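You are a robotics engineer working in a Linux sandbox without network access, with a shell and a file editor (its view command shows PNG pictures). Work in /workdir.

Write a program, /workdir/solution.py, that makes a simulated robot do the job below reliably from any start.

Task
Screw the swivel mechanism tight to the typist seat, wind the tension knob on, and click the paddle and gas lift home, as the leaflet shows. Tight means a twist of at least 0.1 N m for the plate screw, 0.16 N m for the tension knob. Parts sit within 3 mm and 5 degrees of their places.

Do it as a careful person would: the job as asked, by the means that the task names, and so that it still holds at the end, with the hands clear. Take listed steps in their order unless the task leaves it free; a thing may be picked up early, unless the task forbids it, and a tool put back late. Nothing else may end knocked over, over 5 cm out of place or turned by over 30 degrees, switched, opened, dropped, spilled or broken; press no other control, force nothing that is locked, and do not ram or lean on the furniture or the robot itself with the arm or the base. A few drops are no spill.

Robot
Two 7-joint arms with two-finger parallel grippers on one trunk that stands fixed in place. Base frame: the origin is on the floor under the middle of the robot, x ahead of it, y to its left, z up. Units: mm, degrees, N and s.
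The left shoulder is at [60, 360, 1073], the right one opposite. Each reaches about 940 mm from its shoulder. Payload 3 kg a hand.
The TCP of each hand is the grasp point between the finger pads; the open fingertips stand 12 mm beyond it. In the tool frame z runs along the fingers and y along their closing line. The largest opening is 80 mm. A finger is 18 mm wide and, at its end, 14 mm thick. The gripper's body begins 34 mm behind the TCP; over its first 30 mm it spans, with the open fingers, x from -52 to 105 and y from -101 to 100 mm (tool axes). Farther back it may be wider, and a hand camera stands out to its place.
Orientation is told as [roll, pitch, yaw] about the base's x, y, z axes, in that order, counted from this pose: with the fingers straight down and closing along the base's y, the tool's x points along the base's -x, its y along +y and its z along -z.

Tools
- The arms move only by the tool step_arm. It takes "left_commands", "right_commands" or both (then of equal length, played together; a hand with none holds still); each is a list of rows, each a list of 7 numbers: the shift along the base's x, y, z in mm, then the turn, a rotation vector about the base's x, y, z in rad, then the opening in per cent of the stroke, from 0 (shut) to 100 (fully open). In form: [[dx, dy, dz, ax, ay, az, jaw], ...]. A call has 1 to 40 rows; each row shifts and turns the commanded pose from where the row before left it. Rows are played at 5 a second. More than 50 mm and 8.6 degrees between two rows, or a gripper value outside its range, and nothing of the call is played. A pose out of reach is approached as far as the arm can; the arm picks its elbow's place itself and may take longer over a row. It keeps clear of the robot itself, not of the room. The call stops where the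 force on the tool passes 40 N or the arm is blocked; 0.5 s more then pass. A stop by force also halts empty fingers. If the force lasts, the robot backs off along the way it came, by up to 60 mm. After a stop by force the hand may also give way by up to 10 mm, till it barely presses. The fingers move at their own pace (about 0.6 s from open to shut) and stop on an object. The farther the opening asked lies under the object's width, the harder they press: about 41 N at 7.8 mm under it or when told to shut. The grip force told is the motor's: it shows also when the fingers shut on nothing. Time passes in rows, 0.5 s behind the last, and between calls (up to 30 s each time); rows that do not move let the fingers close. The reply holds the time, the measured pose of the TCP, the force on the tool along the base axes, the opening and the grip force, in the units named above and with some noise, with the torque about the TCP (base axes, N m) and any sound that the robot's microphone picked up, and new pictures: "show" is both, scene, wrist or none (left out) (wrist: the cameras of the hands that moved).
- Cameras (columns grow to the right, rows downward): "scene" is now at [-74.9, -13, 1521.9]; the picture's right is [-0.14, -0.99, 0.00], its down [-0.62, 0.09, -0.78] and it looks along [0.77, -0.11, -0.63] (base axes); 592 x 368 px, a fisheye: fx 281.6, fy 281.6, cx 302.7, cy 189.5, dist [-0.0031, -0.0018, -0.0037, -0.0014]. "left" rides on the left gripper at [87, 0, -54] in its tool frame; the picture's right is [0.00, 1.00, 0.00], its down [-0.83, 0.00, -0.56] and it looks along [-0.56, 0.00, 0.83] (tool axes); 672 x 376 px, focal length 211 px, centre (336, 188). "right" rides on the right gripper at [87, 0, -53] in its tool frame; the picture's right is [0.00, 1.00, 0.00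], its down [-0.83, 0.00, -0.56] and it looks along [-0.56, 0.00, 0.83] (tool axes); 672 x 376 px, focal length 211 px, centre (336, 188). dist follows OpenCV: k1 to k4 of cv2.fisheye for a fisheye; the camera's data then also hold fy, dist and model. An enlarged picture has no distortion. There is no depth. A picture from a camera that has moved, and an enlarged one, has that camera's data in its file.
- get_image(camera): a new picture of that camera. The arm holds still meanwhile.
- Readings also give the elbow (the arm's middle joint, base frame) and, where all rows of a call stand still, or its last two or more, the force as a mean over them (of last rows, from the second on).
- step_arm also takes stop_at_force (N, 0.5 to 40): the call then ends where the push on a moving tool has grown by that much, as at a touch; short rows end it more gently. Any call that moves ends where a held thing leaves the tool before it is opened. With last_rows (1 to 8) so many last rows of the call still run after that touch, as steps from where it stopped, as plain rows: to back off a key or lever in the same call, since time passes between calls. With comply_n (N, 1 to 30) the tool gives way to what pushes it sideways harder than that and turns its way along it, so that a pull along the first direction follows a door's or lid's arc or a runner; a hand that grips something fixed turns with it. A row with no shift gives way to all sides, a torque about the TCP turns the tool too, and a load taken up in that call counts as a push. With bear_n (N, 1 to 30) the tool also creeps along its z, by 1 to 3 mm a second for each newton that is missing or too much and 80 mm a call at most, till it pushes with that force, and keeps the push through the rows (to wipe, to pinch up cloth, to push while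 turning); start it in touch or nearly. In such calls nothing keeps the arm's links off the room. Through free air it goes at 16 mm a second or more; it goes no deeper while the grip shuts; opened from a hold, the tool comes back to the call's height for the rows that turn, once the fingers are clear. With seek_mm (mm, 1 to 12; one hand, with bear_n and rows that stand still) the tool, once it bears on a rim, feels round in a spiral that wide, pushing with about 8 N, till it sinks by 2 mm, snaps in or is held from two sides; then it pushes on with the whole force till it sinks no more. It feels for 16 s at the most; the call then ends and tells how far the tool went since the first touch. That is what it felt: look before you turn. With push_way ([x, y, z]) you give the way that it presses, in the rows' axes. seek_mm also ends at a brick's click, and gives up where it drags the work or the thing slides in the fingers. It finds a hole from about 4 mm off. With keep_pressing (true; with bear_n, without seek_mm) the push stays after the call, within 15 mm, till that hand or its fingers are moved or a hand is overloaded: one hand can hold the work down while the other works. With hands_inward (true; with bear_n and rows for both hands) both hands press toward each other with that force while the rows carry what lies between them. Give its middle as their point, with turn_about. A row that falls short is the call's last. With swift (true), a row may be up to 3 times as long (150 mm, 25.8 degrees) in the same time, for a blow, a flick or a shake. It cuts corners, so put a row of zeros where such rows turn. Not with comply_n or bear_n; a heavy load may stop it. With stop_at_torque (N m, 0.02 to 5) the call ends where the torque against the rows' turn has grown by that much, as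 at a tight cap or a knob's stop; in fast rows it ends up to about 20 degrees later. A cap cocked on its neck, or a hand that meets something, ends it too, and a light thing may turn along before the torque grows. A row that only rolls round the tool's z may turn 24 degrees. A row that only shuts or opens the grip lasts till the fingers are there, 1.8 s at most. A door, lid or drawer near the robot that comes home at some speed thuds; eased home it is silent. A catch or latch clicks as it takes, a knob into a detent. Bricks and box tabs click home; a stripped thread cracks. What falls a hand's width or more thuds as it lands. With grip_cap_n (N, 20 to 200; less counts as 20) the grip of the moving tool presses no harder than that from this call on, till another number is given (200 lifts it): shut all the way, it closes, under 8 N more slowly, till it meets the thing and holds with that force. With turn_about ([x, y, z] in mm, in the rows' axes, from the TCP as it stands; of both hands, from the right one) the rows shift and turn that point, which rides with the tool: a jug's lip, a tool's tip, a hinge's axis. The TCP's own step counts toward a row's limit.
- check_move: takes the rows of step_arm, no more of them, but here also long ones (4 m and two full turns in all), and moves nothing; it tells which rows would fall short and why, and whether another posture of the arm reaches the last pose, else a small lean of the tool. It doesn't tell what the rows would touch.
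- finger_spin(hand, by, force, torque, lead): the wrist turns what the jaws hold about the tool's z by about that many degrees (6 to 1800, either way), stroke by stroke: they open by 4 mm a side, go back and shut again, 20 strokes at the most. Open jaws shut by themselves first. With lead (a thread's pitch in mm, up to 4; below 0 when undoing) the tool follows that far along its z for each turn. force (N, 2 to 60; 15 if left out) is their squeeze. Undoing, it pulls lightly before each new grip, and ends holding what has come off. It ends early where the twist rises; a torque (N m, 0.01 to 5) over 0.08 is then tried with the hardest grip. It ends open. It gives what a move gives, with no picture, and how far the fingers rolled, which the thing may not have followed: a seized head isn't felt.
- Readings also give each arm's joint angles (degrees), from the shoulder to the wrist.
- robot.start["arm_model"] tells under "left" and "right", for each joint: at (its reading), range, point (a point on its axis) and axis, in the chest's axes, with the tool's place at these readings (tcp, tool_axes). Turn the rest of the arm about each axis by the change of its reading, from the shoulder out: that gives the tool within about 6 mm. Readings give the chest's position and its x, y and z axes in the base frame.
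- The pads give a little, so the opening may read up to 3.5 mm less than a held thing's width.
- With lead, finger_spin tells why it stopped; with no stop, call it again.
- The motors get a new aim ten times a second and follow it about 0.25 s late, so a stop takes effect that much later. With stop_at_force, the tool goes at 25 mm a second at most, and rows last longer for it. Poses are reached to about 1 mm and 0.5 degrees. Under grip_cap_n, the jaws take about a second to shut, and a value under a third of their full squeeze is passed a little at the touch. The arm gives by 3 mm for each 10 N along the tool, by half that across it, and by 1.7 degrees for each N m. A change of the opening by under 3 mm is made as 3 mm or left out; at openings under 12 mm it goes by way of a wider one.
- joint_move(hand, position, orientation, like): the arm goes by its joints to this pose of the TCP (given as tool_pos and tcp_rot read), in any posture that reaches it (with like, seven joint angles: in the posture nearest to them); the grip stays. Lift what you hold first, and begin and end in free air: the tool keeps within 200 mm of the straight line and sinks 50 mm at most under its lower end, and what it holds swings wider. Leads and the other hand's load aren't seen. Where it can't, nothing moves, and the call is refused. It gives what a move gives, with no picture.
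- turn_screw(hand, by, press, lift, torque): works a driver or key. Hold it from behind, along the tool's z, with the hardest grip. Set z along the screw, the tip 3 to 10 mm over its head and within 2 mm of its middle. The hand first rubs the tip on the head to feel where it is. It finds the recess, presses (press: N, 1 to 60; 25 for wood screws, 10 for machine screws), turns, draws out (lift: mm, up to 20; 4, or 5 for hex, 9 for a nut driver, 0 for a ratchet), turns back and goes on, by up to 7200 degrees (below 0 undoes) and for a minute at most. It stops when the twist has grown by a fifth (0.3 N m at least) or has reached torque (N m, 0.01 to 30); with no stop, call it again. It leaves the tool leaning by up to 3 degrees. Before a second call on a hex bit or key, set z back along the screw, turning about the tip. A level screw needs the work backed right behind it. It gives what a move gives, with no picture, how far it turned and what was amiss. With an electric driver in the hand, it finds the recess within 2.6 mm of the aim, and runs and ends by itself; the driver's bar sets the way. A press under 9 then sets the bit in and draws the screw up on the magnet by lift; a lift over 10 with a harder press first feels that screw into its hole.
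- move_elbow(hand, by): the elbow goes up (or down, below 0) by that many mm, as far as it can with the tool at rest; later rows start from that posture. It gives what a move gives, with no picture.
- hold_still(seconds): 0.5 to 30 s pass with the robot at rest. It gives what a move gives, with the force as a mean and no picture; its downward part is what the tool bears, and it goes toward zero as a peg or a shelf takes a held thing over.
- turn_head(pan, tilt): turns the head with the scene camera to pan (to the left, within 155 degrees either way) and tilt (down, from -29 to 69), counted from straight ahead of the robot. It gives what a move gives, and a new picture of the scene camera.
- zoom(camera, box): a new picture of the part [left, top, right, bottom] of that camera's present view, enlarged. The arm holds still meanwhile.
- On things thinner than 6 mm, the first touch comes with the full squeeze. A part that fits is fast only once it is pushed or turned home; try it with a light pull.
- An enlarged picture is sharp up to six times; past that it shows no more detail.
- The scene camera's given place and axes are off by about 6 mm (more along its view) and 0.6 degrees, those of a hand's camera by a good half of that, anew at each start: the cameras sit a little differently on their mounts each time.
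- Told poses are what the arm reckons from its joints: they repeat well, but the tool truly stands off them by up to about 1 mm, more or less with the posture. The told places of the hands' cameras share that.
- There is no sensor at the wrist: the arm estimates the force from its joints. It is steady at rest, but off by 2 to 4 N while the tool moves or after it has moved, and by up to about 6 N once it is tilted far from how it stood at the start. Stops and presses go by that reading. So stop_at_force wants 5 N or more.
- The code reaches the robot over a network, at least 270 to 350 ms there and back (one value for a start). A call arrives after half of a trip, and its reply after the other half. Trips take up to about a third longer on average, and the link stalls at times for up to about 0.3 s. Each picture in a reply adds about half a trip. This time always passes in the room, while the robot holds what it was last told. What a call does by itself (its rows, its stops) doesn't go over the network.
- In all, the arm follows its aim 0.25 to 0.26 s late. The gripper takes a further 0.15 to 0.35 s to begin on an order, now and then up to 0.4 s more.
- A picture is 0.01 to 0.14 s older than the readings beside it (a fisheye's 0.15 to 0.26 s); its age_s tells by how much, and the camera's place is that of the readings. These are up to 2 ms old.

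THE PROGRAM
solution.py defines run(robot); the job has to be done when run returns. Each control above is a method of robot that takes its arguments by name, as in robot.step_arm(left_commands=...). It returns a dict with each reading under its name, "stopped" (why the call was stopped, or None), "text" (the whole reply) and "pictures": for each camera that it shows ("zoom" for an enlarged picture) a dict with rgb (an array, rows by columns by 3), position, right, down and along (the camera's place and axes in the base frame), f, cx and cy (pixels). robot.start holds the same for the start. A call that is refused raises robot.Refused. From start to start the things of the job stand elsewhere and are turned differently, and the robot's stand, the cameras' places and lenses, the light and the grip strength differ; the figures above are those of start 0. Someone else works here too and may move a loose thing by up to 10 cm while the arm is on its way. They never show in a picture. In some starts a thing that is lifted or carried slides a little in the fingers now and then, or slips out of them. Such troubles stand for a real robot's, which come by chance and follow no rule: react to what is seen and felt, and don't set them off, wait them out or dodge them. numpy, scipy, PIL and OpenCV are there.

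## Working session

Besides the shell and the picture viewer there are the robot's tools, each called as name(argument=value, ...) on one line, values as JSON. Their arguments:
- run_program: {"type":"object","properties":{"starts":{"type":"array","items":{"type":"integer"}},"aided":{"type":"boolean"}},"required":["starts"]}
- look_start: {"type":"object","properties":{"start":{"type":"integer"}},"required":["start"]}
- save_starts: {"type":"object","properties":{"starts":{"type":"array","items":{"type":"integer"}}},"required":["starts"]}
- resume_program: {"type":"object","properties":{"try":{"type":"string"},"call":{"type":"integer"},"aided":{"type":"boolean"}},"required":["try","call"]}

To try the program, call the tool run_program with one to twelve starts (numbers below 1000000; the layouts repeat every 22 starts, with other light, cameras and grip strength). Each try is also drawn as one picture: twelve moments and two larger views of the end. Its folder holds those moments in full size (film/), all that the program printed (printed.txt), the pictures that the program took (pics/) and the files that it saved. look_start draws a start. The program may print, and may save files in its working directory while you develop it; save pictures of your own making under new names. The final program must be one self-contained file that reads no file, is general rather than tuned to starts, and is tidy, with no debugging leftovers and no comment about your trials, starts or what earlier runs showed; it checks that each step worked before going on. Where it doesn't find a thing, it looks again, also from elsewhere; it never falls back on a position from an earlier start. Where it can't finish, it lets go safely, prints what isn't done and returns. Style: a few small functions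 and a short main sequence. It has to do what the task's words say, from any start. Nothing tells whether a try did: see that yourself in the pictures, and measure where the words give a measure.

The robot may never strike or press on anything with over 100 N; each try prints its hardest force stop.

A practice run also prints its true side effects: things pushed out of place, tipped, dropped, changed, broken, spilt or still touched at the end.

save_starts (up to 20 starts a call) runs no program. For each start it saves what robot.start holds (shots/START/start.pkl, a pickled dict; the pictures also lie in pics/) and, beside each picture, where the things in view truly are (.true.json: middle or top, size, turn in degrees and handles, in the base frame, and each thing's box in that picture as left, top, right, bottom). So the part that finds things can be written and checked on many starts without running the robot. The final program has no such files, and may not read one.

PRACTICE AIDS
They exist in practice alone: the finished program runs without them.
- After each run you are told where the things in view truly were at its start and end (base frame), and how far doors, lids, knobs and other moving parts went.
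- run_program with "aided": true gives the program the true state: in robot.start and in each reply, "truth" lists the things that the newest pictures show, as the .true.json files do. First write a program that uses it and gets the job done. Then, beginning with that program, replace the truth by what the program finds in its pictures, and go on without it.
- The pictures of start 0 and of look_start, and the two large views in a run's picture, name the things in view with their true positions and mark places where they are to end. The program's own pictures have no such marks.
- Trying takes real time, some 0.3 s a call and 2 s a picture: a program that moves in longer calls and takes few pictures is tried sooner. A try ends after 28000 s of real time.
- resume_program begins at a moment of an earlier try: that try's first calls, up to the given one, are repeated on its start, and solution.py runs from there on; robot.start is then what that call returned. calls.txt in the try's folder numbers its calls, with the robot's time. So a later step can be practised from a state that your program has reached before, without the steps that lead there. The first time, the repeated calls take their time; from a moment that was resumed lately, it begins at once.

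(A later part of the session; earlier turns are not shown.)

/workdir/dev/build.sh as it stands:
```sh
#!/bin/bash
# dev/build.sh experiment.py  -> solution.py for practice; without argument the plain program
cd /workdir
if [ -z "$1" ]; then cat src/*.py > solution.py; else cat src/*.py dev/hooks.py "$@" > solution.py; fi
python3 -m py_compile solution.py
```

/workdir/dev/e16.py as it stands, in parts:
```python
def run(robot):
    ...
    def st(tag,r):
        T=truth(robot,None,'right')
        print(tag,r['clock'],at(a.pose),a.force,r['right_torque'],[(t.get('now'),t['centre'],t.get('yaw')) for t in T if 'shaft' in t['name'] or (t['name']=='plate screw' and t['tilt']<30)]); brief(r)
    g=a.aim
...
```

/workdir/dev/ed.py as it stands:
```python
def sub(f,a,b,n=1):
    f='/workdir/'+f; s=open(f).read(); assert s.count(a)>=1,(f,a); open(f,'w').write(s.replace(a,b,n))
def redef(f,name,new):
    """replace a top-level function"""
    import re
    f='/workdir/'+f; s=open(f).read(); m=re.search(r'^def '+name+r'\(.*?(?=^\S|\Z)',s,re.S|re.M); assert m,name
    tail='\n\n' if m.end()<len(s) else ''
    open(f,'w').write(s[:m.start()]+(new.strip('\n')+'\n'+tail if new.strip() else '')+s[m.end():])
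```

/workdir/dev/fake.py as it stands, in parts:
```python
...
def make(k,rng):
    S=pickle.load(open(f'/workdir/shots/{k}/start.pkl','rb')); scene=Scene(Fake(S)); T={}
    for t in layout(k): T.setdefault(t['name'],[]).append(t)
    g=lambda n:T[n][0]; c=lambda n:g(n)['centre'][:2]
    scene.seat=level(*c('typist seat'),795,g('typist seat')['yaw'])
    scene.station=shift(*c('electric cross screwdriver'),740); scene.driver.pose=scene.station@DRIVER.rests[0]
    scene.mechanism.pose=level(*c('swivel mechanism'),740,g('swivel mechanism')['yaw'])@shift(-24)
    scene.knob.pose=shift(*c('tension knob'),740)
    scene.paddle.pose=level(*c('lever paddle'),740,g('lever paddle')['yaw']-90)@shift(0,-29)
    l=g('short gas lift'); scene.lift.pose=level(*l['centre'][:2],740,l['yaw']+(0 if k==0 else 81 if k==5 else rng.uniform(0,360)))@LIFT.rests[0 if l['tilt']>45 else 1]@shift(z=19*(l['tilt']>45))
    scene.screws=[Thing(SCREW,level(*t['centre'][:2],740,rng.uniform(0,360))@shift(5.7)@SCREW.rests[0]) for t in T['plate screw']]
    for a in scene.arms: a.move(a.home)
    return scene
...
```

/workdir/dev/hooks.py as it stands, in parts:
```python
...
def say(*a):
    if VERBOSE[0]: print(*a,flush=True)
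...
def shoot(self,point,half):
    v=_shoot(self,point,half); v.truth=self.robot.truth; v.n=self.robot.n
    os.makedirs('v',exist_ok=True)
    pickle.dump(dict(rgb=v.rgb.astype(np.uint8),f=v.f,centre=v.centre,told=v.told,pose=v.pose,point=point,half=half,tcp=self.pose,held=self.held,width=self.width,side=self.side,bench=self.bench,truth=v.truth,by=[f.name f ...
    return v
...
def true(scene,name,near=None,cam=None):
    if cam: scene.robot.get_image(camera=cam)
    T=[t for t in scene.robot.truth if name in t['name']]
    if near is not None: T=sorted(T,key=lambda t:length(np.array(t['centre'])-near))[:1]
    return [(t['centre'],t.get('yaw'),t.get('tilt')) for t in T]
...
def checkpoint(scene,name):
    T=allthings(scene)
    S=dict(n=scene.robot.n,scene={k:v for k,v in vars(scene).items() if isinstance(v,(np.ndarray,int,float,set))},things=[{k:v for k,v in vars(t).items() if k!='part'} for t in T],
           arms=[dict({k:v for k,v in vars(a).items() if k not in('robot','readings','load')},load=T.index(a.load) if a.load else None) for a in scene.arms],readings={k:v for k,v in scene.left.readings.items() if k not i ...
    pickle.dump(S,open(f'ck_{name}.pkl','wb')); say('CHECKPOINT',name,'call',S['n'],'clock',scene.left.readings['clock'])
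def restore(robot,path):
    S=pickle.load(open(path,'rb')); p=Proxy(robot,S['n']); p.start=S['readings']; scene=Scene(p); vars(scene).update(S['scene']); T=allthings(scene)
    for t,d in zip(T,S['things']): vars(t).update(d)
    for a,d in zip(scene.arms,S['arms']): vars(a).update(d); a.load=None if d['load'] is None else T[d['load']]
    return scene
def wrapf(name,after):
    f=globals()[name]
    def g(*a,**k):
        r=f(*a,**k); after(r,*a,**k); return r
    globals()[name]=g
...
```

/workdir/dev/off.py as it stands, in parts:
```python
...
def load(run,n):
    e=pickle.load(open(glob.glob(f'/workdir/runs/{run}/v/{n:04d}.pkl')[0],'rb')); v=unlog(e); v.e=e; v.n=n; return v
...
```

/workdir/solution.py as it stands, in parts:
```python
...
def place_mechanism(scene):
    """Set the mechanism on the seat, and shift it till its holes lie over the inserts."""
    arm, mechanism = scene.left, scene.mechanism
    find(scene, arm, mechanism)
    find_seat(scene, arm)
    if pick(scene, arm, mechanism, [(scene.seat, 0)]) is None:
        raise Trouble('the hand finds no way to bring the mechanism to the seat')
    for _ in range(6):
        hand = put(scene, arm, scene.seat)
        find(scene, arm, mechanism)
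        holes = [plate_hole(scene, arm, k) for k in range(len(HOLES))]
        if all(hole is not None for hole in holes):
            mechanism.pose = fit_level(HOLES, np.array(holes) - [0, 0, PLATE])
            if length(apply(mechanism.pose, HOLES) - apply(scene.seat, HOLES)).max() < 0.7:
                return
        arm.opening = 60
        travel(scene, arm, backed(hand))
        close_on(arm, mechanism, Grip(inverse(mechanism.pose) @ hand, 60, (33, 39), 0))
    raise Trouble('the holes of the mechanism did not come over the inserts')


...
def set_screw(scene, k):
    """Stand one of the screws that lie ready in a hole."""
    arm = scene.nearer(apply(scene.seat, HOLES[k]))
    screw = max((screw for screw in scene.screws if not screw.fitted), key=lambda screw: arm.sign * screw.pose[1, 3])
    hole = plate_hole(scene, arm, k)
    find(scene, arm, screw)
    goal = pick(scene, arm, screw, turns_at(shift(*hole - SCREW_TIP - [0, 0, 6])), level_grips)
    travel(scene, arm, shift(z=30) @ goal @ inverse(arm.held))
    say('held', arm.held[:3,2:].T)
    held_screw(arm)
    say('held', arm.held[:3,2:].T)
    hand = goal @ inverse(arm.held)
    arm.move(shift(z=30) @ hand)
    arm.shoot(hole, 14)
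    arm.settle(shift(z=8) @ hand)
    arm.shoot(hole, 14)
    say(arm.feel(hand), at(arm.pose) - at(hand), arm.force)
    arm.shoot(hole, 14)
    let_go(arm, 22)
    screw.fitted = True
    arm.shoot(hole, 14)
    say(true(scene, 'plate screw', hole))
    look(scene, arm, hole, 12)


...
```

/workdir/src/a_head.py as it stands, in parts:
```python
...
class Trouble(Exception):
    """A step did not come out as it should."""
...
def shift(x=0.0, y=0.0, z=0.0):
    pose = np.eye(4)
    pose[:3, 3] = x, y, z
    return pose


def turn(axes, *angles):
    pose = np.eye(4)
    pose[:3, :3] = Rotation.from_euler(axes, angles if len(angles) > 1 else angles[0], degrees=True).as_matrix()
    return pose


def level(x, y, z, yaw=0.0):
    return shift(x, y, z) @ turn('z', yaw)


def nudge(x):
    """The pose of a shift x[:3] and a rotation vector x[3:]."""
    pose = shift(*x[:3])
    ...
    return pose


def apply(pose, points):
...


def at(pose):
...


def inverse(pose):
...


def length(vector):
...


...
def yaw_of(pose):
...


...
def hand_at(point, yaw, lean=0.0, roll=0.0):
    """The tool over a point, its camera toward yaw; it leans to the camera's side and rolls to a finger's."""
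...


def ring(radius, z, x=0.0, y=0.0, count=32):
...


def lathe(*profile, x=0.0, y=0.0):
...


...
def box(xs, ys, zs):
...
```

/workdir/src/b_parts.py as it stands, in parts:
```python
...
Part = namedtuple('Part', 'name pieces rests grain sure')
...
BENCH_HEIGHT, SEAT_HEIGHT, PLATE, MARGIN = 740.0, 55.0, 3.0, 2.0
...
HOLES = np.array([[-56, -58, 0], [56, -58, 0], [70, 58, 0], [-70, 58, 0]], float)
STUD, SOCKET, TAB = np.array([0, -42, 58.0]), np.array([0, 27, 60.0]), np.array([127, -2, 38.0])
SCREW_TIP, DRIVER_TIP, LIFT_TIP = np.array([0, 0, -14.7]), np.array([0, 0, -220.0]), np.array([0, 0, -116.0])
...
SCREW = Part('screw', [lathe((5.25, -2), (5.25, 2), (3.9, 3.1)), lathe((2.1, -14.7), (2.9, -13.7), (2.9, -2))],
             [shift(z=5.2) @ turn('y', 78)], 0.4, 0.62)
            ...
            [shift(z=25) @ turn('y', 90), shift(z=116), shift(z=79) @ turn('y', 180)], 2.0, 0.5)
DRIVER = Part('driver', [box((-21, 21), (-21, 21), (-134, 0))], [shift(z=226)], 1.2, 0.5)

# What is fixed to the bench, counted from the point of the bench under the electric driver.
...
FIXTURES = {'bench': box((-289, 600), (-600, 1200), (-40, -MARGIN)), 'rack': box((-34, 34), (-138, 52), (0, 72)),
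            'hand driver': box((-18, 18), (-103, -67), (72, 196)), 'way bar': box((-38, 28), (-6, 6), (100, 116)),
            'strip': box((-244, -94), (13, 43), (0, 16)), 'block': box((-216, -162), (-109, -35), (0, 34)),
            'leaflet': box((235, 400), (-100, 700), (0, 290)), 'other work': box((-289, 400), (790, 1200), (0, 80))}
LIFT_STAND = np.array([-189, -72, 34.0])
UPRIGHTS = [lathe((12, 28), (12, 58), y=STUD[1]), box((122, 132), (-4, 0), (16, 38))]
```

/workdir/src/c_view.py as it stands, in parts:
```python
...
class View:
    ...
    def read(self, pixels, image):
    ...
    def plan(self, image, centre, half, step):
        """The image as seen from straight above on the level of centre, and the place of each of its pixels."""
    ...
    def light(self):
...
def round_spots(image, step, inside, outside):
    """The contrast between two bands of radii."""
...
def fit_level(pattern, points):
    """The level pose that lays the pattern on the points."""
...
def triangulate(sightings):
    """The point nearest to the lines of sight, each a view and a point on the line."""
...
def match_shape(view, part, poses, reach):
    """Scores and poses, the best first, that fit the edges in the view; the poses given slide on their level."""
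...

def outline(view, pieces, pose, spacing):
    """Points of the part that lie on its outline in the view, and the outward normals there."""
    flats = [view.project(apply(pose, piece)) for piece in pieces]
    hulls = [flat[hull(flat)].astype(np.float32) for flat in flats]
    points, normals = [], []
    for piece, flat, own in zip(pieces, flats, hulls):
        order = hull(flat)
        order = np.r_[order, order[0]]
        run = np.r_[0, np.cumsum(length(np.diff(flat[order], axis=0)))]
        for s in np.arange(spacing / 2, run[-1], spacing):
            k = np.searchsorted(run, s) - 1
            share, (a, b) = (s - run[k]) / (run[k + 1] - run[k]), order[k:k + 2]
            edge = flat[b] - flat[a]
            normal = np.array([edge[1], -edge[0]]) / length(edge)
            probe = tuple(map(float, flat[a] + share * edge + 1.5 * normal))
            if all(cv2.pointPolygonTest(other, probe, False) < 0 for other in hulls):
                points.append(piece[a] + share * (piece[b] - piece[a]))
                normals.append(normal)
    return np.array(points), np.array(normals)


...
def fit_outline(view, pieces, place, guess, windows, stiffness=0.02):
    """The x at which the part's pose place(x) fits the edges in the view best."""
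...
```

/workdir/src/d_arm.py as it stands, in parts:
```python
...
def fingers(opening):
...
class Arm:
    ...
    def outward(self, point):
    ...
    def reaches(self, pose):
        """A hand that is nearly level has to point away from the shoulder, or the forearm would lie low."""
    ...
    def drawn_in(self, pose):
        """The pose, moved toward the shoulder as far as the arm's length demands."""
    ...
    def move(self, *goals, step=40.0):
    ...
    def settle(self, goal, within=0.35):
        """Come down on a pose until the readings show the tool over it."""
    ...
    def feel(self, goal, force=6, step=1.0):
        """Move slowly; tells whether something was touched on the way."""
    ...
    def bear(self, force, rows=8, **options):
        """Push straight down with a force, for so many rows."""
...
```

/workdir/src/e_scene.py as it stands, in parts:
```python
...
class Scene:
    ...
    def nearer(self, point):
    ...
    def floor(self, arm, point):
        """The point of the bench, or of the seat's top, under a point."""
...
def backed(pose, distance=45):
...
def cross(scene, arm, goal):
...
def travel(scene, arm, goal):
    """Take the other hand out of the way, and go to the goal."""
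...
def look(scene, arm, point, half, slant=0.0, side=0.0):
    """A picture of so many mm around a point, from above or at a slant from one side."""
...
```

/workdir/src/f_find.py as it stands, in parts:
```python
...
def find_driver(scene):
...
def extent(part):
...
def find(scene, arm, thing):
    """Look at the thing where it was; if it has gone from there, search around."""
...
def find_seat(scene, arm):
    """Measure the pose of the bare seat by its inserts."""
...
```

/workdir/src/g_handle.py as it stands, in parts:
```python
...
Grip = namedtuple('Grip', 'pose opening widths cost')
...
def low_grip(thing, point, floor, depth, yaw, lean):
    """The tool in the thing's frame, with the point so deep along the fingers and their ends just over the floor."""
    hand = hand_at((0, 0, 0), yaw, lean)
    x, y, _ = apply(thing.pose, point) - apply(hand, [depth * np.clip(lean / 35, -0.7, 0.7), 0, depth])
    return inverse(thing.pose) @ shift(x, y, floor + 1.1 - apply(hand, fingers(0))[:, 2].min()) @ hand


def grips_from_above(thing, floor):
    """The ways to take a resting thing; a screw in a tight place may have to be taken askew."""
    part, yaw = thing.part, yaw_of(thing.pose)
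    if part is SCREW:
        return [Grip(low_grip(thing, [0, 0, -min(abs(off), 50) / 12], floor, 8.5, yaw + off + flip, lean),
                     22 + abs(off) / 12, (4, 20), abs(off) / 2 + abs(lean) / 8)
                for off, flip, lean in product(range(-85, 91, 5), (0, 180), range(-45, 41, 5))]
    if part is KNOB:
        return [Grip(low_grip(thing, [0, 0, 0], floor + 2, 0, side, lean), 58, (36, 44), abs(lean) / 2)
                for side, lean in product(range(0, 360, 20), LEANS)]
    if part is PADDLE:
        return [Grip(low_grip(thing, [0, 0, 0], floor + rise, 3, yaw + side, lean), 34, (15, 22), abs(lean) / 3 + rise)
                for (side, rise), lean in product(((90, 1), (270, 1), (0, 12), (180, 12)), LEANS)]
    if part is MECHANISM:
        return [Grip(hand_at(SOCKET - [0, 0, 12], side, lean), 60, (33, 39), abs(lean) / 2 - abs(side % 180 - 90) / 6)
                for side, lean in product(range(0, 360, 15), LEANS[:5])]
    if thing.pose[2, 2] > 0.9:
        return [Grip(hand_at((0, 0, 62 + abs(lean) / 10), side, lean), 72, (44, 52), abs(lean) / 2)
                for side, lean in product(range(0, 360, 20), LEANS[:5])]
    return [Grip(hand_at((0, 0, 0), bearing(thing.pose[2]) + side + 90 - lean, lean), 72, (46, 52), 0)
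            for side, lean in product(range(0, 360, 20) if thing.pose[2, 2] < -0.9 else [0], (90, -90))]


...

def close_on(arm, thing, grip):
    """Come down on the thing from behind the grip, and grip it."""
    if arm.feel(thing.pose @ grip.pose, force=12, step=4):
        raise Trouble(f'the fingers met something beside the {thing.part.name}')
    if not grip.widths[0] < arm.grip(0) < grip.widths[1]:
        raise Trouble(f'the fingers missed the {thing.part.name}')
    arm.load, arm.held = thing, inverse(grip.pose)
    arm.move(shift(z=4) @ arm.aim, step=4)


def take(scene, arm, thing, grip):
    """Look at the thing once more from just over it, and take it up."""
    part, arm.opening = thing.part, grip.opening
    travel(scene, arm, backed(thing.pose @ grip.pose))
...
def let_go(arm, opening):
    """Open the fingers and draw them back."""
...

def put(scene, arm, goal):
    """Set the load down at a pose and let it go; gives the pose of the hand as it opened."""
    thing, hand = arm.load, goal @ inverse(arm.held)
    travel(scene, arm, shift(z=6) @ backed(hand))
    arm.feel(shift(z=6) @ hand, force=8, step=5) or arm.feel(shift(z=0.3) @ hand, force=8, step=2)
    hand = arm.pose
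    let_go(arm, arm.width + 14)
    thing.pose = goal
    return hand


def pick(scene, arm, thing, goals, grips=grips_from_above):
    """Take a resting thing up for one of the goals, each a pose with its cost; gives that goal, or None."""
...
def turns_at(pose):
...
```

View /workdir/my/a.png

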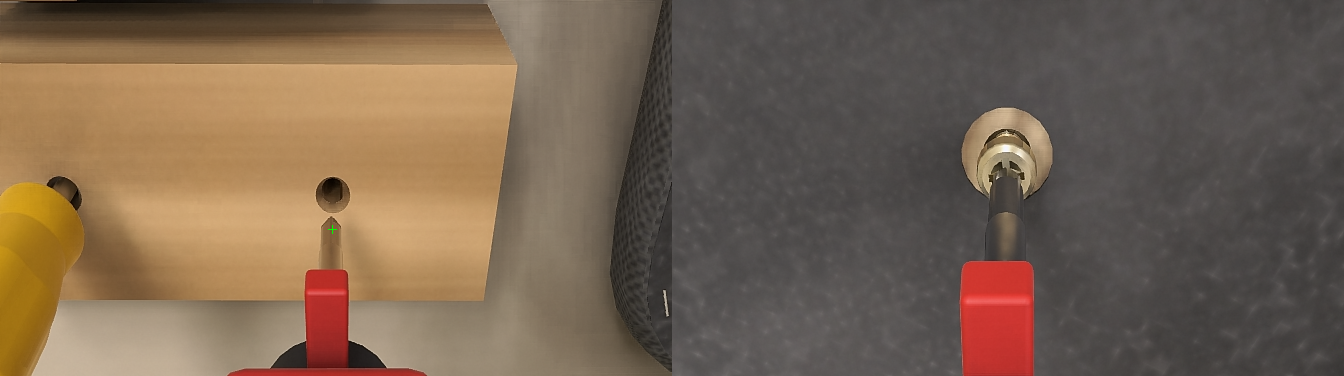

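```bash
cd /workdir; python3 - <<'E'
exec(open('/workdir/dev/ed.py').read())
sub('src/b_parts.py',"""DRIVER = Part('driver', [box((-21, 21), (-21, 21), (-134, 0))], [shift(z=226)], 1.2, 0.5)
""","""DRIVER = Part('driver', [box((-21, 21), (-21, 21), (-134, 0)), box((-38, 28), (-6, 6), (-126, -110)),
                         lathe((0.7, -220), (3, -215), (3, -134))], [shift(z=226)], 1.2, 0.5)
BIT = Part('bit', [lathe((0.7, 0), (3, 5), (3, 16))], [], 0.2, 0.4)
HEAD_TOP, HEAD_RING = np.array([0, 0, 3.1]), 4.4
""")
sub('src/b_parts.py'," 'way bar': box((-38, 28), (-6, 6), (100, 116)),","")
sub('src/b_parts.py',"LIFT_STAND = np.array([-189, -72, 34.0])","LIFT_STAND, RACK_HOLE = np.array([-189, -72, 34.0]), np.array([0, 0, 72.0])")
sub('src/c_view.py','''def outline(view''','''def shape_in(view, part, pose, reach):
    """Where the part is seen, near a pose and on its level; or None."""
    found = match_shape(view, part, [pose], reach)
    return at(found[0][1]) if found and found[0][0] > part.sure else None


def circle(radius):
    return Part('circle', [ring(radius, 0)], [], 0.07 * radius ** 0.5, 0.5)


def outline(view''')
sub('src/g_handle.py','floor + 1.1 -','floor + 0.3 -')
sub('src/g_handle.py','[0, 0, 0], floor + 2, 0','[0, 0, 0], floor + 3, 0')
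sub('src/g_handle.py','((90, 1), (270, 1), (0, 12), (180, 12))','((90, 2), (270, 2), (0, 13), (180, 13))')
redef('src/g_handle.py','close_on','''
def close_on(arm, thing, grip):
    """Come down on the thing from behind the grip, and grip it; for a screw the fingers feel for the floor."""
    hand = shift(z=3 * (thing.part is SCREW)) @ thing.pose @ grip.pose
    if arm.feel(hand, force=12, step=4):
        raise Trouble(f'the fingers met something beside the {thing.part.name}')
    if thing.part is SCREW:
        arm.feel(shift(z=-6) @ hand)
    if not grip.widths[0] < arm.grip(0) < grip.widths[1]:
        raise Trouble(f'the fingers missed the {thing.part.name}')
    arm.load, arm.held = thing, inverse(grip.pose)
    arm.move(shift(z=4) @ arm.aim, step=4)
''')
sub('src/g_handle.py','''    arm.feel(shift(z=6) @ hand, force=8, step=5) or arm.feel(shift(z=0.3) @ hand, force=8, step=2)
''','''    if not arm.feel(shift(z=8) @ hand, force=8, step=5):
        arm.settle(shift(z=5) @ hand)
        arm.feel(shift(z=0.8) @ hand, force=8, step=2)
''')
sub('src/g_handle.py','''def put(scene''','''def sight(scene, arm, hand, part, pose):
    """Come down toward a pose of the hand and look twice at a mark under it; gives where the mark is."""
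    sightings = []
    for rise in (110, 40):
        travel(scene, arm, arm.drawn_in(shift(z=rise) @ hand))
        view = arm.shoot(at(pose), extent(part) + 12)
        sightings.append((view, shape_in(view, part, pose, 8)))
    if any(point is None for _, point in sightings) or length(triangulate(sightings) - at(pose)) > 11:
        raise Trouble(f'the place for the {arm.load.part.name} was not seen')
    return triangulate(sightings)


def put(scene''')
E
cat > src/i_assemble.py <<'E'


# ---------------------------------------------------------------- the steps of the leaflet

def misfit(scene, arm):
    """Look into each hole of the plate for the bore of its insert; gives how far apart they are at the worst."""
    holes, bores = [], []
    for guess in apply(scene.mechanism.pose, HOLES + [0, 0, PLATE]):
        view = look(scene, arm, guess, 12)
        hole = shape_in(view, circle(4.2), shift(*guess), 5)
        bore = None if hole is None else shape_in(view, circle(2.8), shift(*hole - [0, 0, 9]), 3)
        if bore is None:
            return np.inf
        holes.append(hole - [0, 0, PLATE])
        bores.append(bore + [0, 0, 9 - PLATE])
    scene.mechanism.pose, scene.seat = fit_level(HOLES, np.array(holes)), fit_level(HOLES, np.array(bores))
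    return length(apply(scene.mechanism.pose, HOLES) - apply(scene.seat, HOLES)).max()


def place_mechanism(scene):
    """Set the mechanism on the seat, and shift it till its holes lie over the inserts."""
    arm, mechanism = scene.left, scene.mechanism
    find_seat(scene, arm)
    find(scene, arm, mechanism)
    origin = mechanism.pose
    if pick(scene, arm, mechanism, [(scene.seat, 0)]) is None:
        raise Trouble('the hand finds no way to bring the mechanism to the seat')
    for _ in range(6):
        hand = put(scene, arm, scene.seat)
        find(scene, arm, mechanism)
        if length(apply(mechanism.pose, HOLES) - apply(scene.seat, HOLES)).max() < 2 and misfit(scene, arm) < 0.8:
            return
        arm.opening = 60
        travel(scene, arm, backed(hand))
        close_on(arm, mechanism, Grip(inverse(mechanism.pose) @ hand, 60, (33, 39), 0))
    put(scene, arm, origin)
    raise Trouble('the holes of the mechanism did not come over the inserts')


def head_in(view, pose, frame, stiffness):
    """The pose of an upright screw by the bright ring on its head, or None; stiffness holds it along the frame's axes."""
    top = apply(pose, HEAD_TOP)
    image, grid = view.plan(view.light(), top, 15, 0.2)
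    spots = round_spots(image, 0.2, (3.4, 4.3), (4.7, 6)) * (abs(grid - top).max(2) < 9)
    if spots.max() < 0.25:
        return None
    start = np.r_[(grid.reshape(-1, 3)[spots.argmax()] - top) @ frame[:3, :3], 0, 0]

    def place(x):
        return shift(*frame[:3, :3] @ x[:3]) @ pose @ shift(*HEAD_TOP) @ turn('yx', *x[3:]) @ shift(*-HEAD_TOP)
    return place(fit_outline(view, [ring(HEAD_RING, HEAD_TOP[2])], place, start, (0.8, 0.5, 0.4), [*stiffness, 0.01, 0.01]))


def stands_in(arm, hole):
    """The pose of a screw that stands upright in the hole, or None."""
    guess = shift(*hole + [0, 0, 6])
    pose = head_in(arm.shoot(at(guess), 14), guess, np.eye(4), (0.3, 0.3, 0.3))
    return pose if pose is not None and pose[2, 2] > 0.99 and length(at(pose) - at(guess)) < 5 else None


def set_screw(scene, k):
    """Stand one of the screws that lie ready in a hole."""
    hole = apply(scene.mechanism.pose, HOLES[k] + [0, 0, PLATE])
    arm = scene.nearer(hole)
    screw = max((screw for screw in scene.screws if not screw.fitted), key=lambda screw: arm.sign * screw.pose[1, 3])
    find(scene, arm, screw)
    goal = pick(scene, arm, screw, turns_at(shift(*hole - SCREW_TIP - [0, 0, 4.5])), level_grips)
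    if goal is None:
        raise Trouble('the hand finds no way to bring a screw to its hole')
    hole = sight(scene, arm, goal @ inverse(arm.held), circle(4.2), shift(*hole))
    seen = head_in(arm.shoot(at(arm.pose @ arm.held), 14), arm.pose @ arm.held, arm.pose, (0.4, 0, 0))
    if seen is None:
        raise Trouble('the screw was not seen in the fingers')
    say('   held', arm.held[:3, 3], (inverse(arm.pose) @ seen)[:3, 3], np.degrees(seen[:2, 2]))
    arm.held = inverse(arm.pose) @ seen
    hand = level(*hole - SCREW_TIP, yaw_of(goal)) @ inverse(arm.held)
    arm.settle(shift(z=2.5) @ hand)
    arm.shoot(hole, 14)
    arm.feel(shift(z=-4.5) @ hand)
    say('   in', at(arm.pose) - at(hand), arm.force)
    if arm.pose[2, 3] > hand[2, 3] - 2.5:
        arm.move(shift(z=20) @ hand, step=8)
        raise Trouble('the screw did not go into its hole')
    let_go(arm, 22)
    seen = stands_in(arm, hole)
    if seen is None:
        raise Trouble('the screw does not stand in its hole')
    say('   stands', at(seen) - hole, np.degrees(seen[:2, 2]), true(scene, 'plate screw', hole))
    screw.pose, screw.fitted = seen, True


def driver_grips(driver, floor):
    """The driver is held leaning, so that the camera sees its bit past the way bar."""
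    return [Grip(hand_at((0, 0, -16), 180, lean), 64, (39, 45), lean) for lean in (17, 21, 25, 30)]


def find_bit(scene, arm):
    """Hold the driver over its rack and see where its bit is; a slip turns it about the fingers."""
    travel(scene, arm, shift(z=95) @ scene.driver.pose @ inverse(arm.held))
    guess = arm.pose @ arm.held @ shift(*DRIVER_TIP)
    tip = shape_in(arm.shoot(at(guess), 30), BIT, guess, 20)
    if tip is None:
        raise Trouble('the bit of the driver was not seen')
    was, now = apply(inverse(arm.pose), [at(guess), tip])
    say('   bit', tip - at(guess))
    arm.held = nudge(np.r_[0, 0, 0, np.degrees(np.cross(was, now)) / (was @ was)]) @ arm.held


def take_driver(scene):
    arm, driver = scene.right, scene.driver
    find_driver(scene)
    tips = [at(screw.pose) + [0, 0, 15] for screw in scene.screws]
    for grip in driver_grips(driver, 0):
        poses = [driver.pose] + [level(*tip - DRIVER_TIP, arm.outward(tip)) for tip in tips]
        if all(arm.reaches(shift(z=rise) @ pose @ grip.pose) for pose in poses for rise in (0, 110)):
            arm.opening = grip.opening
            travel(scene, arm, shift(z=45) @ driver.pose @ grip.pose)
            close_on(arm, driver, grip)
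            return arm.move(shift(z=90) @ arm.aim, step=10)
    raise Trouble('the driver cannot be brought to all of the screws')


def drive(scene, screw):
    """Press the driver on a screw until its clutch clicks."""
    arm = scene.right
    find_bit(scene, arm)

    def hand(top):
        return level(*top - DRIVER_TIP, arm.outward(top)) @ inverse(arm.held)
    travel(scene, arm, shift(z=25) @ hand(at(screw.pose)))
    guess = shift(*at(screw.pose)[:2], arm.bench + SEAT_HEIGHT + PLATE + 6)
    seen = head_in(arm.shoot(at(guess), 14), guess, np.eye(4), (0, 0, 3))
    if seen is None:
        raise Trouble('the head of a screw was not seen')
    top = apply(seen, HEAD_TOP)
    arm.settle(shift(z=3) @ hand(top))
    arm.shoot(top, 20)
    arm.feel(shift(z=-9) @ hand(top), force=5)
    say('   touch', at(arm.pose) - at(hand(top)), at(seen) - at(screw.pose))
    clicked = any('click' in arm.bear(9, rows=10)['text'] for _ in range(8))
    sunk = hand(top)[2, 3] - arm.pose[2, 3]
    say('   driven', clicked, at(arm.pose) - at(hand(top)), arm.force, arm.readings['right_torque'])
    arm.move(shift(z=30) @ arm.aim, step=6)
    arm.shoot(top, 20)
    say('   ', true(scene, 'plate screw', top))


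def return_driver(scene):
    arm, driver = scene.right, scene.driver
    find_bit(scene, arm)
    mouth = apply(scene.station, RACK_HOLE)
    hole = shape_in(arm.shoot(mouth, 20), circle(4.7), shift(*mouth), 8)
    say('   rack', hole - mouth)
    hand = shift(*hole - mouth) @ driver.pose @ inverse(arm.held)
    arm.settle(shift(z=70) @ hand)
    arm.feel(shift(z=-2) @ hand, step=3)
    say('   home', at(arm.pose) - at(hand))
    arm.load = None
    arm.grip(64)
    arm.move(shift(z=45) @ arm.aim, step=10)
E
cat > dev/x3.py <<'E'
def run(robot):
    scene=restore(robot,'/workdir/runs/030_start5/ck_near.pkl')
    place_mechanism(scene)
    checkpoint(scene,'mech')
    arm=scene.left
    for p in (STUD,SOCKET,TAB):
        for slant,side in ((0,0),(40,0),(40,90)):
            look(scene,arm,apply(scene.mechanism.pose,p),25,slant,side+yaw_of(scene.seat))
    for k in range(4): set_screw(scene,k)
    checkpoint(scene,'set')
    take_driver(scene)
    for s in scene.screws: drive(scene,s)
    return_driver(scene)
    checkpoint(scene,'driven')
E
sed -i "/plate_hole/d" dev/hooks.py
cat >> dev/hooks.py <<'E'
wrapf('misfit',lambda r,s,a:say('  misfit',round(r,2),(at(s.mechanism.pose)-at(s.seat))[:2]))
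wrapf('sight',lambda r,s,a,h,part,p:say('  sight',r-at(p)))
E
dev/build.sh dev/x3.py
```

```text
(no output)
```

resume_program(try="030_start5", call=209, aided=true)

```text
start 5: the program crashed; ended at 820 s after 130 calls; force stops 0; side effects: none; picture: runs/032_start5/film.png
truly, at the start (base frame, mm): typist seat middle [731.0, 9.0, 767.0], turned -90.0 degrees; swivel mechanism middle [675.0, 309.0, 770.0], turned 88.0 degrees; plate screw middle [533.0, -99.0, 744.0], turned -14.0 degrees; plate screw middle [550.0, -60.0, 744.0], turned 91.0 degrees; plate screw middle [648.0, -421.0, 744.0], turned -150.0 degrees; plate screw middle [726.0, -280.0, 744.0], turned 167.0 degrees; tension knob middle [801.0, 301.0, 754.0], turned -42.0 degrees; lever paddle middle [885.0, 331.0, 750.0], turned -180.0 degrees; short gas lift middle [547.0, -404.0, 765.0], turned 89.0 degrees; electric cross screwdriver middle [805.0, -263.0, 899.0], turned -90.0 degrees; way bar (green end pushed in: it drives in; red: o middle [800.0, -263.0, 848.0], slid to 5.0 (shut -5.0, open 5.0); cross screwdriver middle [805.0, -348.0, 841.0], turned -90.0 degrees; electric cross screwdriver shaft middle [806.0, -263.0, 795.0], turned to -0.0 degrees (shut 0.0, open 360.0)
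truly, at the end (base frame, mm): typist seat middle [667.0, 10.0, 767.0], turned -90.0 degrees; swivel mechanism middle [672.0, 309.0, 770.0], turned 88.0 degrees; plate screw middle [538.0, -28.0, 799.0], turned -53.0 degrees; plate screw middle [539.0, -72.0, 799.0], turned 51.0 degrees; plate screw middle [538.0, 95.0, 799.0], turned 54.0 degrees; plate screw middle [541.0, 12.0, 799.0], turned 51.0 degrees; tension knob middle [801.0, 301.0, 754.0], turned -42.0 degrees; lever paddle middle [885.0, 331.0, 750.0], turned -180.0 degrees; short gas lift middle [616.0, -335.0, 841.0], turned 129.0 degrees; spindle bush middle [591.0, 555.0, 757.0], turned -90.0 degrees
truly, parts that move: way bar (green end pushed in: it drives in; red: o slides from -5 (shut) to 5 (open) mm: 5 at the start, 5 to 5 on the way, 5 at the end; electric cross screwdriver shaft turns from 0 (shut) to 360 (open) degrees: -0 at the start, -0 to -0 on the way, -0 at the end
seat left [664.4  11.6 794.1] y-89.9 [([667.0, 10.0, 767.0], -90.0, 0)]
 inspect 213 mechanism True [671.4 285.  739.1] y88.6 [([675.0, 309.0, 770.0], 88.0, 0)]
 take left mechanism [672.7 284.3 739.1] y88.8 lean [0. 0.] cost -12.5 w 36.7 # 220
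 inspect 233 mechanism True [662.6   9.5 794.1] y-89.4 [([665.0, -15.0, 825.0], -90.0, 0)]
 inspect 245 mechanism True [664.   12.  794.1] y-89.5 [([666.0, -12.0, 825.0], -90.0, 0)]
  misfit 1.52 [-0.5  1.1]
 inspect 269 mechanism True [664.5   9.4 794.1] y-89.9 [([667.0, -15.0, 825.0], -90.0, 0)]
 inspect 286 mechanism True [665.9  11.8 794.1] y-90.1 [([668.0, -13.0, 825.0], -90.0, 0)]
  misfit 1.69 [1.1 0.6]
 inspect 306 mechanism True [664.7  10.7 794.1] y-89.1 [([667.0, -14.0, 825.0], -89.0, 0)]
 inspect 320 mechanism True [664.6  10.6 794.1] y-90.4 [([666.0, -14.0, 825.0], -91.0, 0)]
  misfit 1.73 [ 0.1 -0.4]
Traceback (most recent call last):
  File "solution.py", line 1402, in run
    place_mechanism(scene)
    ~~~~~~~~~~~~~~~^^^^^^^
  File "solution.py", line 1202, in place_mechanism
    raise Trouble('the holes of the mechanism did not come over the inserts')
<run_path>.Trouble: the holes of the mechanism did not come over the inserts
```

```bash
cd /workdir; ls; wc -l src/*.py dev/*.py; cat src/a_head.py src/b_parts.py
```

```text
__pycache__
dev
my
pics
runs
shots
solution.py
src
start0
    97 src/a_head.py
    40 src/b_parts.py
   208 src/c_view.py
   156 src/d_arm.py
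   150 src/e_scene.py
   211 src/f_find.py
   183 src/g_handle.py
   120 src/h_steps.py
   160 src/i_assemble.py
    38 dev/cal1.py
    17 dev/e1.py
    38 dev/e10.py
    23 dev/e11.py
    13 dev/e12.py
    14 dev/e13.py
    12 dev/e14.py
    18 dev/e15.py
    11 dev/e16.py
    21 dev/e17.py
    16 dev/e18.py
    25 dev/e2.py
    27 dev/e3.py
    14 dev/e4.py
    18 dev/e5.py
    27 dev/e6.py
    19 dev/e7.py
    28 dev/e8.py
    35 dev/e9.py
     8 dev/ed.py
    85 dev/explib.py
    55 dev/fake.py
    10 dev/grid.py
    74 dev/hooks.py
    10 dev/layouts.py
    20 dev/m1.py
    27 dev/m2.py
    18 dev/m3.py
    23 dev/off.py
     4 dev/see.py
    10 dev/sheet.py
    18 dev/t1.py
    17 dev/t2.py
    34 dev/t3.py
    26 dev/t4.py
    14 dev/t5.py
    14 dev/t6.py
     8 dev/t7.py
    51 dev/vis.py
     3 dev/x1.py
    13 dev/x2.py
    14 dev/x3.py
  2295 total
"""Assemble the typist seat as the leaflet shows: mechanism, four screws, knob, paddle, gas lift.

Lengths are in mm, angles in degrees and forces in N. A pose is a 4 x 4 matrix in the base frame.
"""
from collections import namedtuple
from itertools import chain, islice, product

import cv2
import numpy as np
from scipy.optimize import least_squares
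from scipy.spatial.transform import Rotation


class Trouble(Exception):
    """A step did not come out as it should."""


# ---------------------------------------------------------------- geometry

def shift(x=0.0, y=0.0, z=0.0):
    pose = np.eye(4)
    pose[:3, 3] = x, y, z
    return pose


def turn(axes, *angles):
    pose = np.eye(4)
    pose[:3, :3] = Rotation.from_euler(axes, angles if len(angles) > 1 else angles[0], degrees=True).as_matrix()
    return pose


def level(x, y, z, yaw=0.0):
    return shift(x, y, z) @ turn('z', yaw)


def nudge(x):
    """The pose of a shift x[:3] and a rotation vector x[3:]."""
    pose = shift(*x[:3])
    pose[:3, :3] = Rotation.from_rotvec(x[3:], degrees=True).as_matrix()
    return pose


def apply(pose, points):
    return np.asarray(points, float) @ pose[:3, :3].T + pose[:3, 3]


def at(pose):
    return pose[:3, 3].copy()


def inverse(pose):
    return np.linalg.inv(pose)


def length(vector):
    return np.linalg.norm(vector, axis=-1)


def bearing(vector):
    return np.degrees(np.arctan2(vector[1], vector[0]))


def yaw_of(pose):
    return bearing(pose[:3, 0])


def wrap(angle):
    return (angle + 180) % 360 - 180


def spun(pose, yaw):
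    """The pose, turned about the upright through its origin."""
    return level(*at(pose), yaw) @ shift(*-at(pose)) @ pose


def hand_at(point, yaw, lean=0.0, roll=0.0):
    """The tool over a point, its camera toward yaw; it leans to the camera's side and rolls to a finger's."""
    return level(*point, yaw) @ turn('YX', lean, roll + 180)


def ring(radius, z, x=0.0, y=0.0, count=32):
    angle = np.linspace(0, 2 * np.pi, count, endpoint=False)
    return np.c_[x + radius * np.cos(angle), y + radius * np.sin(angle), np.full(count, z)]


def lathe(*profile, x=0.0, y=0.0):
    return np.vstack([ring(radius, z, x, y) for radius, z in profile])


def prism(half_outline, bottom, top):
    """A convex piece whose outline is mirrored about the y axis."""
    return np.array([(side * x, y, z) for x, y in half_outline for side in (1, -1) for z in (bottom, top)], float)


def box(xs, ys, zs):
    return np.array([(x, y, z) for x in xs for y in ys for z in zs], float)



# ---------------------------------------------------------------- the parts, each in its own frame

# pieces: convex point sets that make up its outline; rests: the ways it lies on a level;
# grain: its finest detail; sure: the share of its outline that a picture has to show
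Part = namedtuple('Part', 'name pieces rests grain sure')

# The hands keep MARGIN from all things; the tops of the bench and the seat are drawn that much too low.
BENCH_HEIGHT, SEAT_HEIGHT, PLATE, MARGIN = 740.0, 55.0, 3.0, 2.0
SEAT = box((-175, 175), (-162, 162), (-SEAT_HEIGHT, -MARGIN))
HOLES = np.array([[-56, -58, 0], [56, -58, 0], [70, 58, 0], [-70, 58, 0]], float)
STUD, SOCKET, TAB = np.array([0, -42, 58.0]), np.array([0, 27, 60.0]), np.array([127, -2, 38.0])
SCREW_TIP, DRIVER_TIP, LIFT_TIP = np.array([0, 0, -14.7]), np.array([0, 0, -220.0]), np.array([0, 0, -116.0])

MECHANISM = Part('mechanism', [prism([(84, 74), (84, 44), (46, 26)], 0, PLATE), prism([(46, 26), (46, -29)], 0, PLATE),
                               prism([(46, -29), (70, -45), (70, -74)], 0, PLATE), prism([(24, 58), (24, -62)], 3, 28),
                               lathe((18.5, 28), (18.5, 60), y=27), box((25, 130), (-5.5, 1.5), (16, 18))],
                 [shift()], 2.0, 0.5)
SCREW = Part('screw', [lathe((5.25, -2), (5.25, 2), (3.9, 3.1)), lathe((2.1, -14.7), (2.9, -13.7), (2.9, -2))],
             [shift(z=5.2) @ turn('y', 78)], 0.4, 0.62)
KNOB = Part('knob', [lathe((19.7, 0), (20.7, 3), (20.7, 23), (19, 27))], [shift()], 1.2, 0.68)
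PADDLE = Part('paddle', [prism([(8.7, -10), (8.7, 10)], 0, 20), prism([(8.1, 10), (10.9, 28)], 0, 9),
                         prism([(10.9, 28), (18.7, 44), (21.1, 56), (18.3, 67), (8, 72)], 0, 9)],
              [shift()], 1.2, 0.68)
LIFT = Part('gas lift', [lathe((12, -116), (13.3, -113), (14, -85), (14, -40)), lathe((25, -40), (25, 40), (23, 73))],
            [shift(z=25) @ turn('y', 90), shift(z=116), shift(z=79) @ turn('y', 180)], 2.0, 0.5)
DRIVER = Part('driver', [box((-21, 21), (-21, 21), (-134, 0)), box((-38, 28), (-6, 6), (-126, -110)),
                         lathe((0.7, -220), (3, -215), (3, -134))], [shift(z=226)], 1.2, 0.5)
BIT = Part('bit', [lathe((0.7, 0), (3, 5), (3, 16))], [], 0.2, 0.4)
HEAD_TOP, HEAD_RING = np.array([0, 0, 3.1]), 4.4

# What is fixed to the bench, counted from the point of the bench under the electric driver.
BENCH = box((-289, 235), (-194, 790), (-40, 0))
FIXTURES = {'bench': box((-289, 600), (-600, 1200), (-40, -MARGIN)), 'rack': box((-34, 34), (-138, 52), (0, 72)),
            'hand driver': box((-18, 18), (-103, -67), (72, 196)),
            'strip': box((-244, -94), (13, 43), (0, 16)), 'block': box((-216, -162), (-109, -35), (0, 34)),
            'leaflet': box((235, 400), (-100, 700), (0, 290)), 'other work': box((-289, 400), (790, 1200), (0, 80))}
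LIFT_STAND, RACK_HOLE = np.array([-189, -72, 34.0]), np.array([0, 0, 72.0])
UPRIGHTS = [lathe((12, 28), (12, 58), y=STUD[1]), box((122, 132), (-4, 0), (16, 38))]
```

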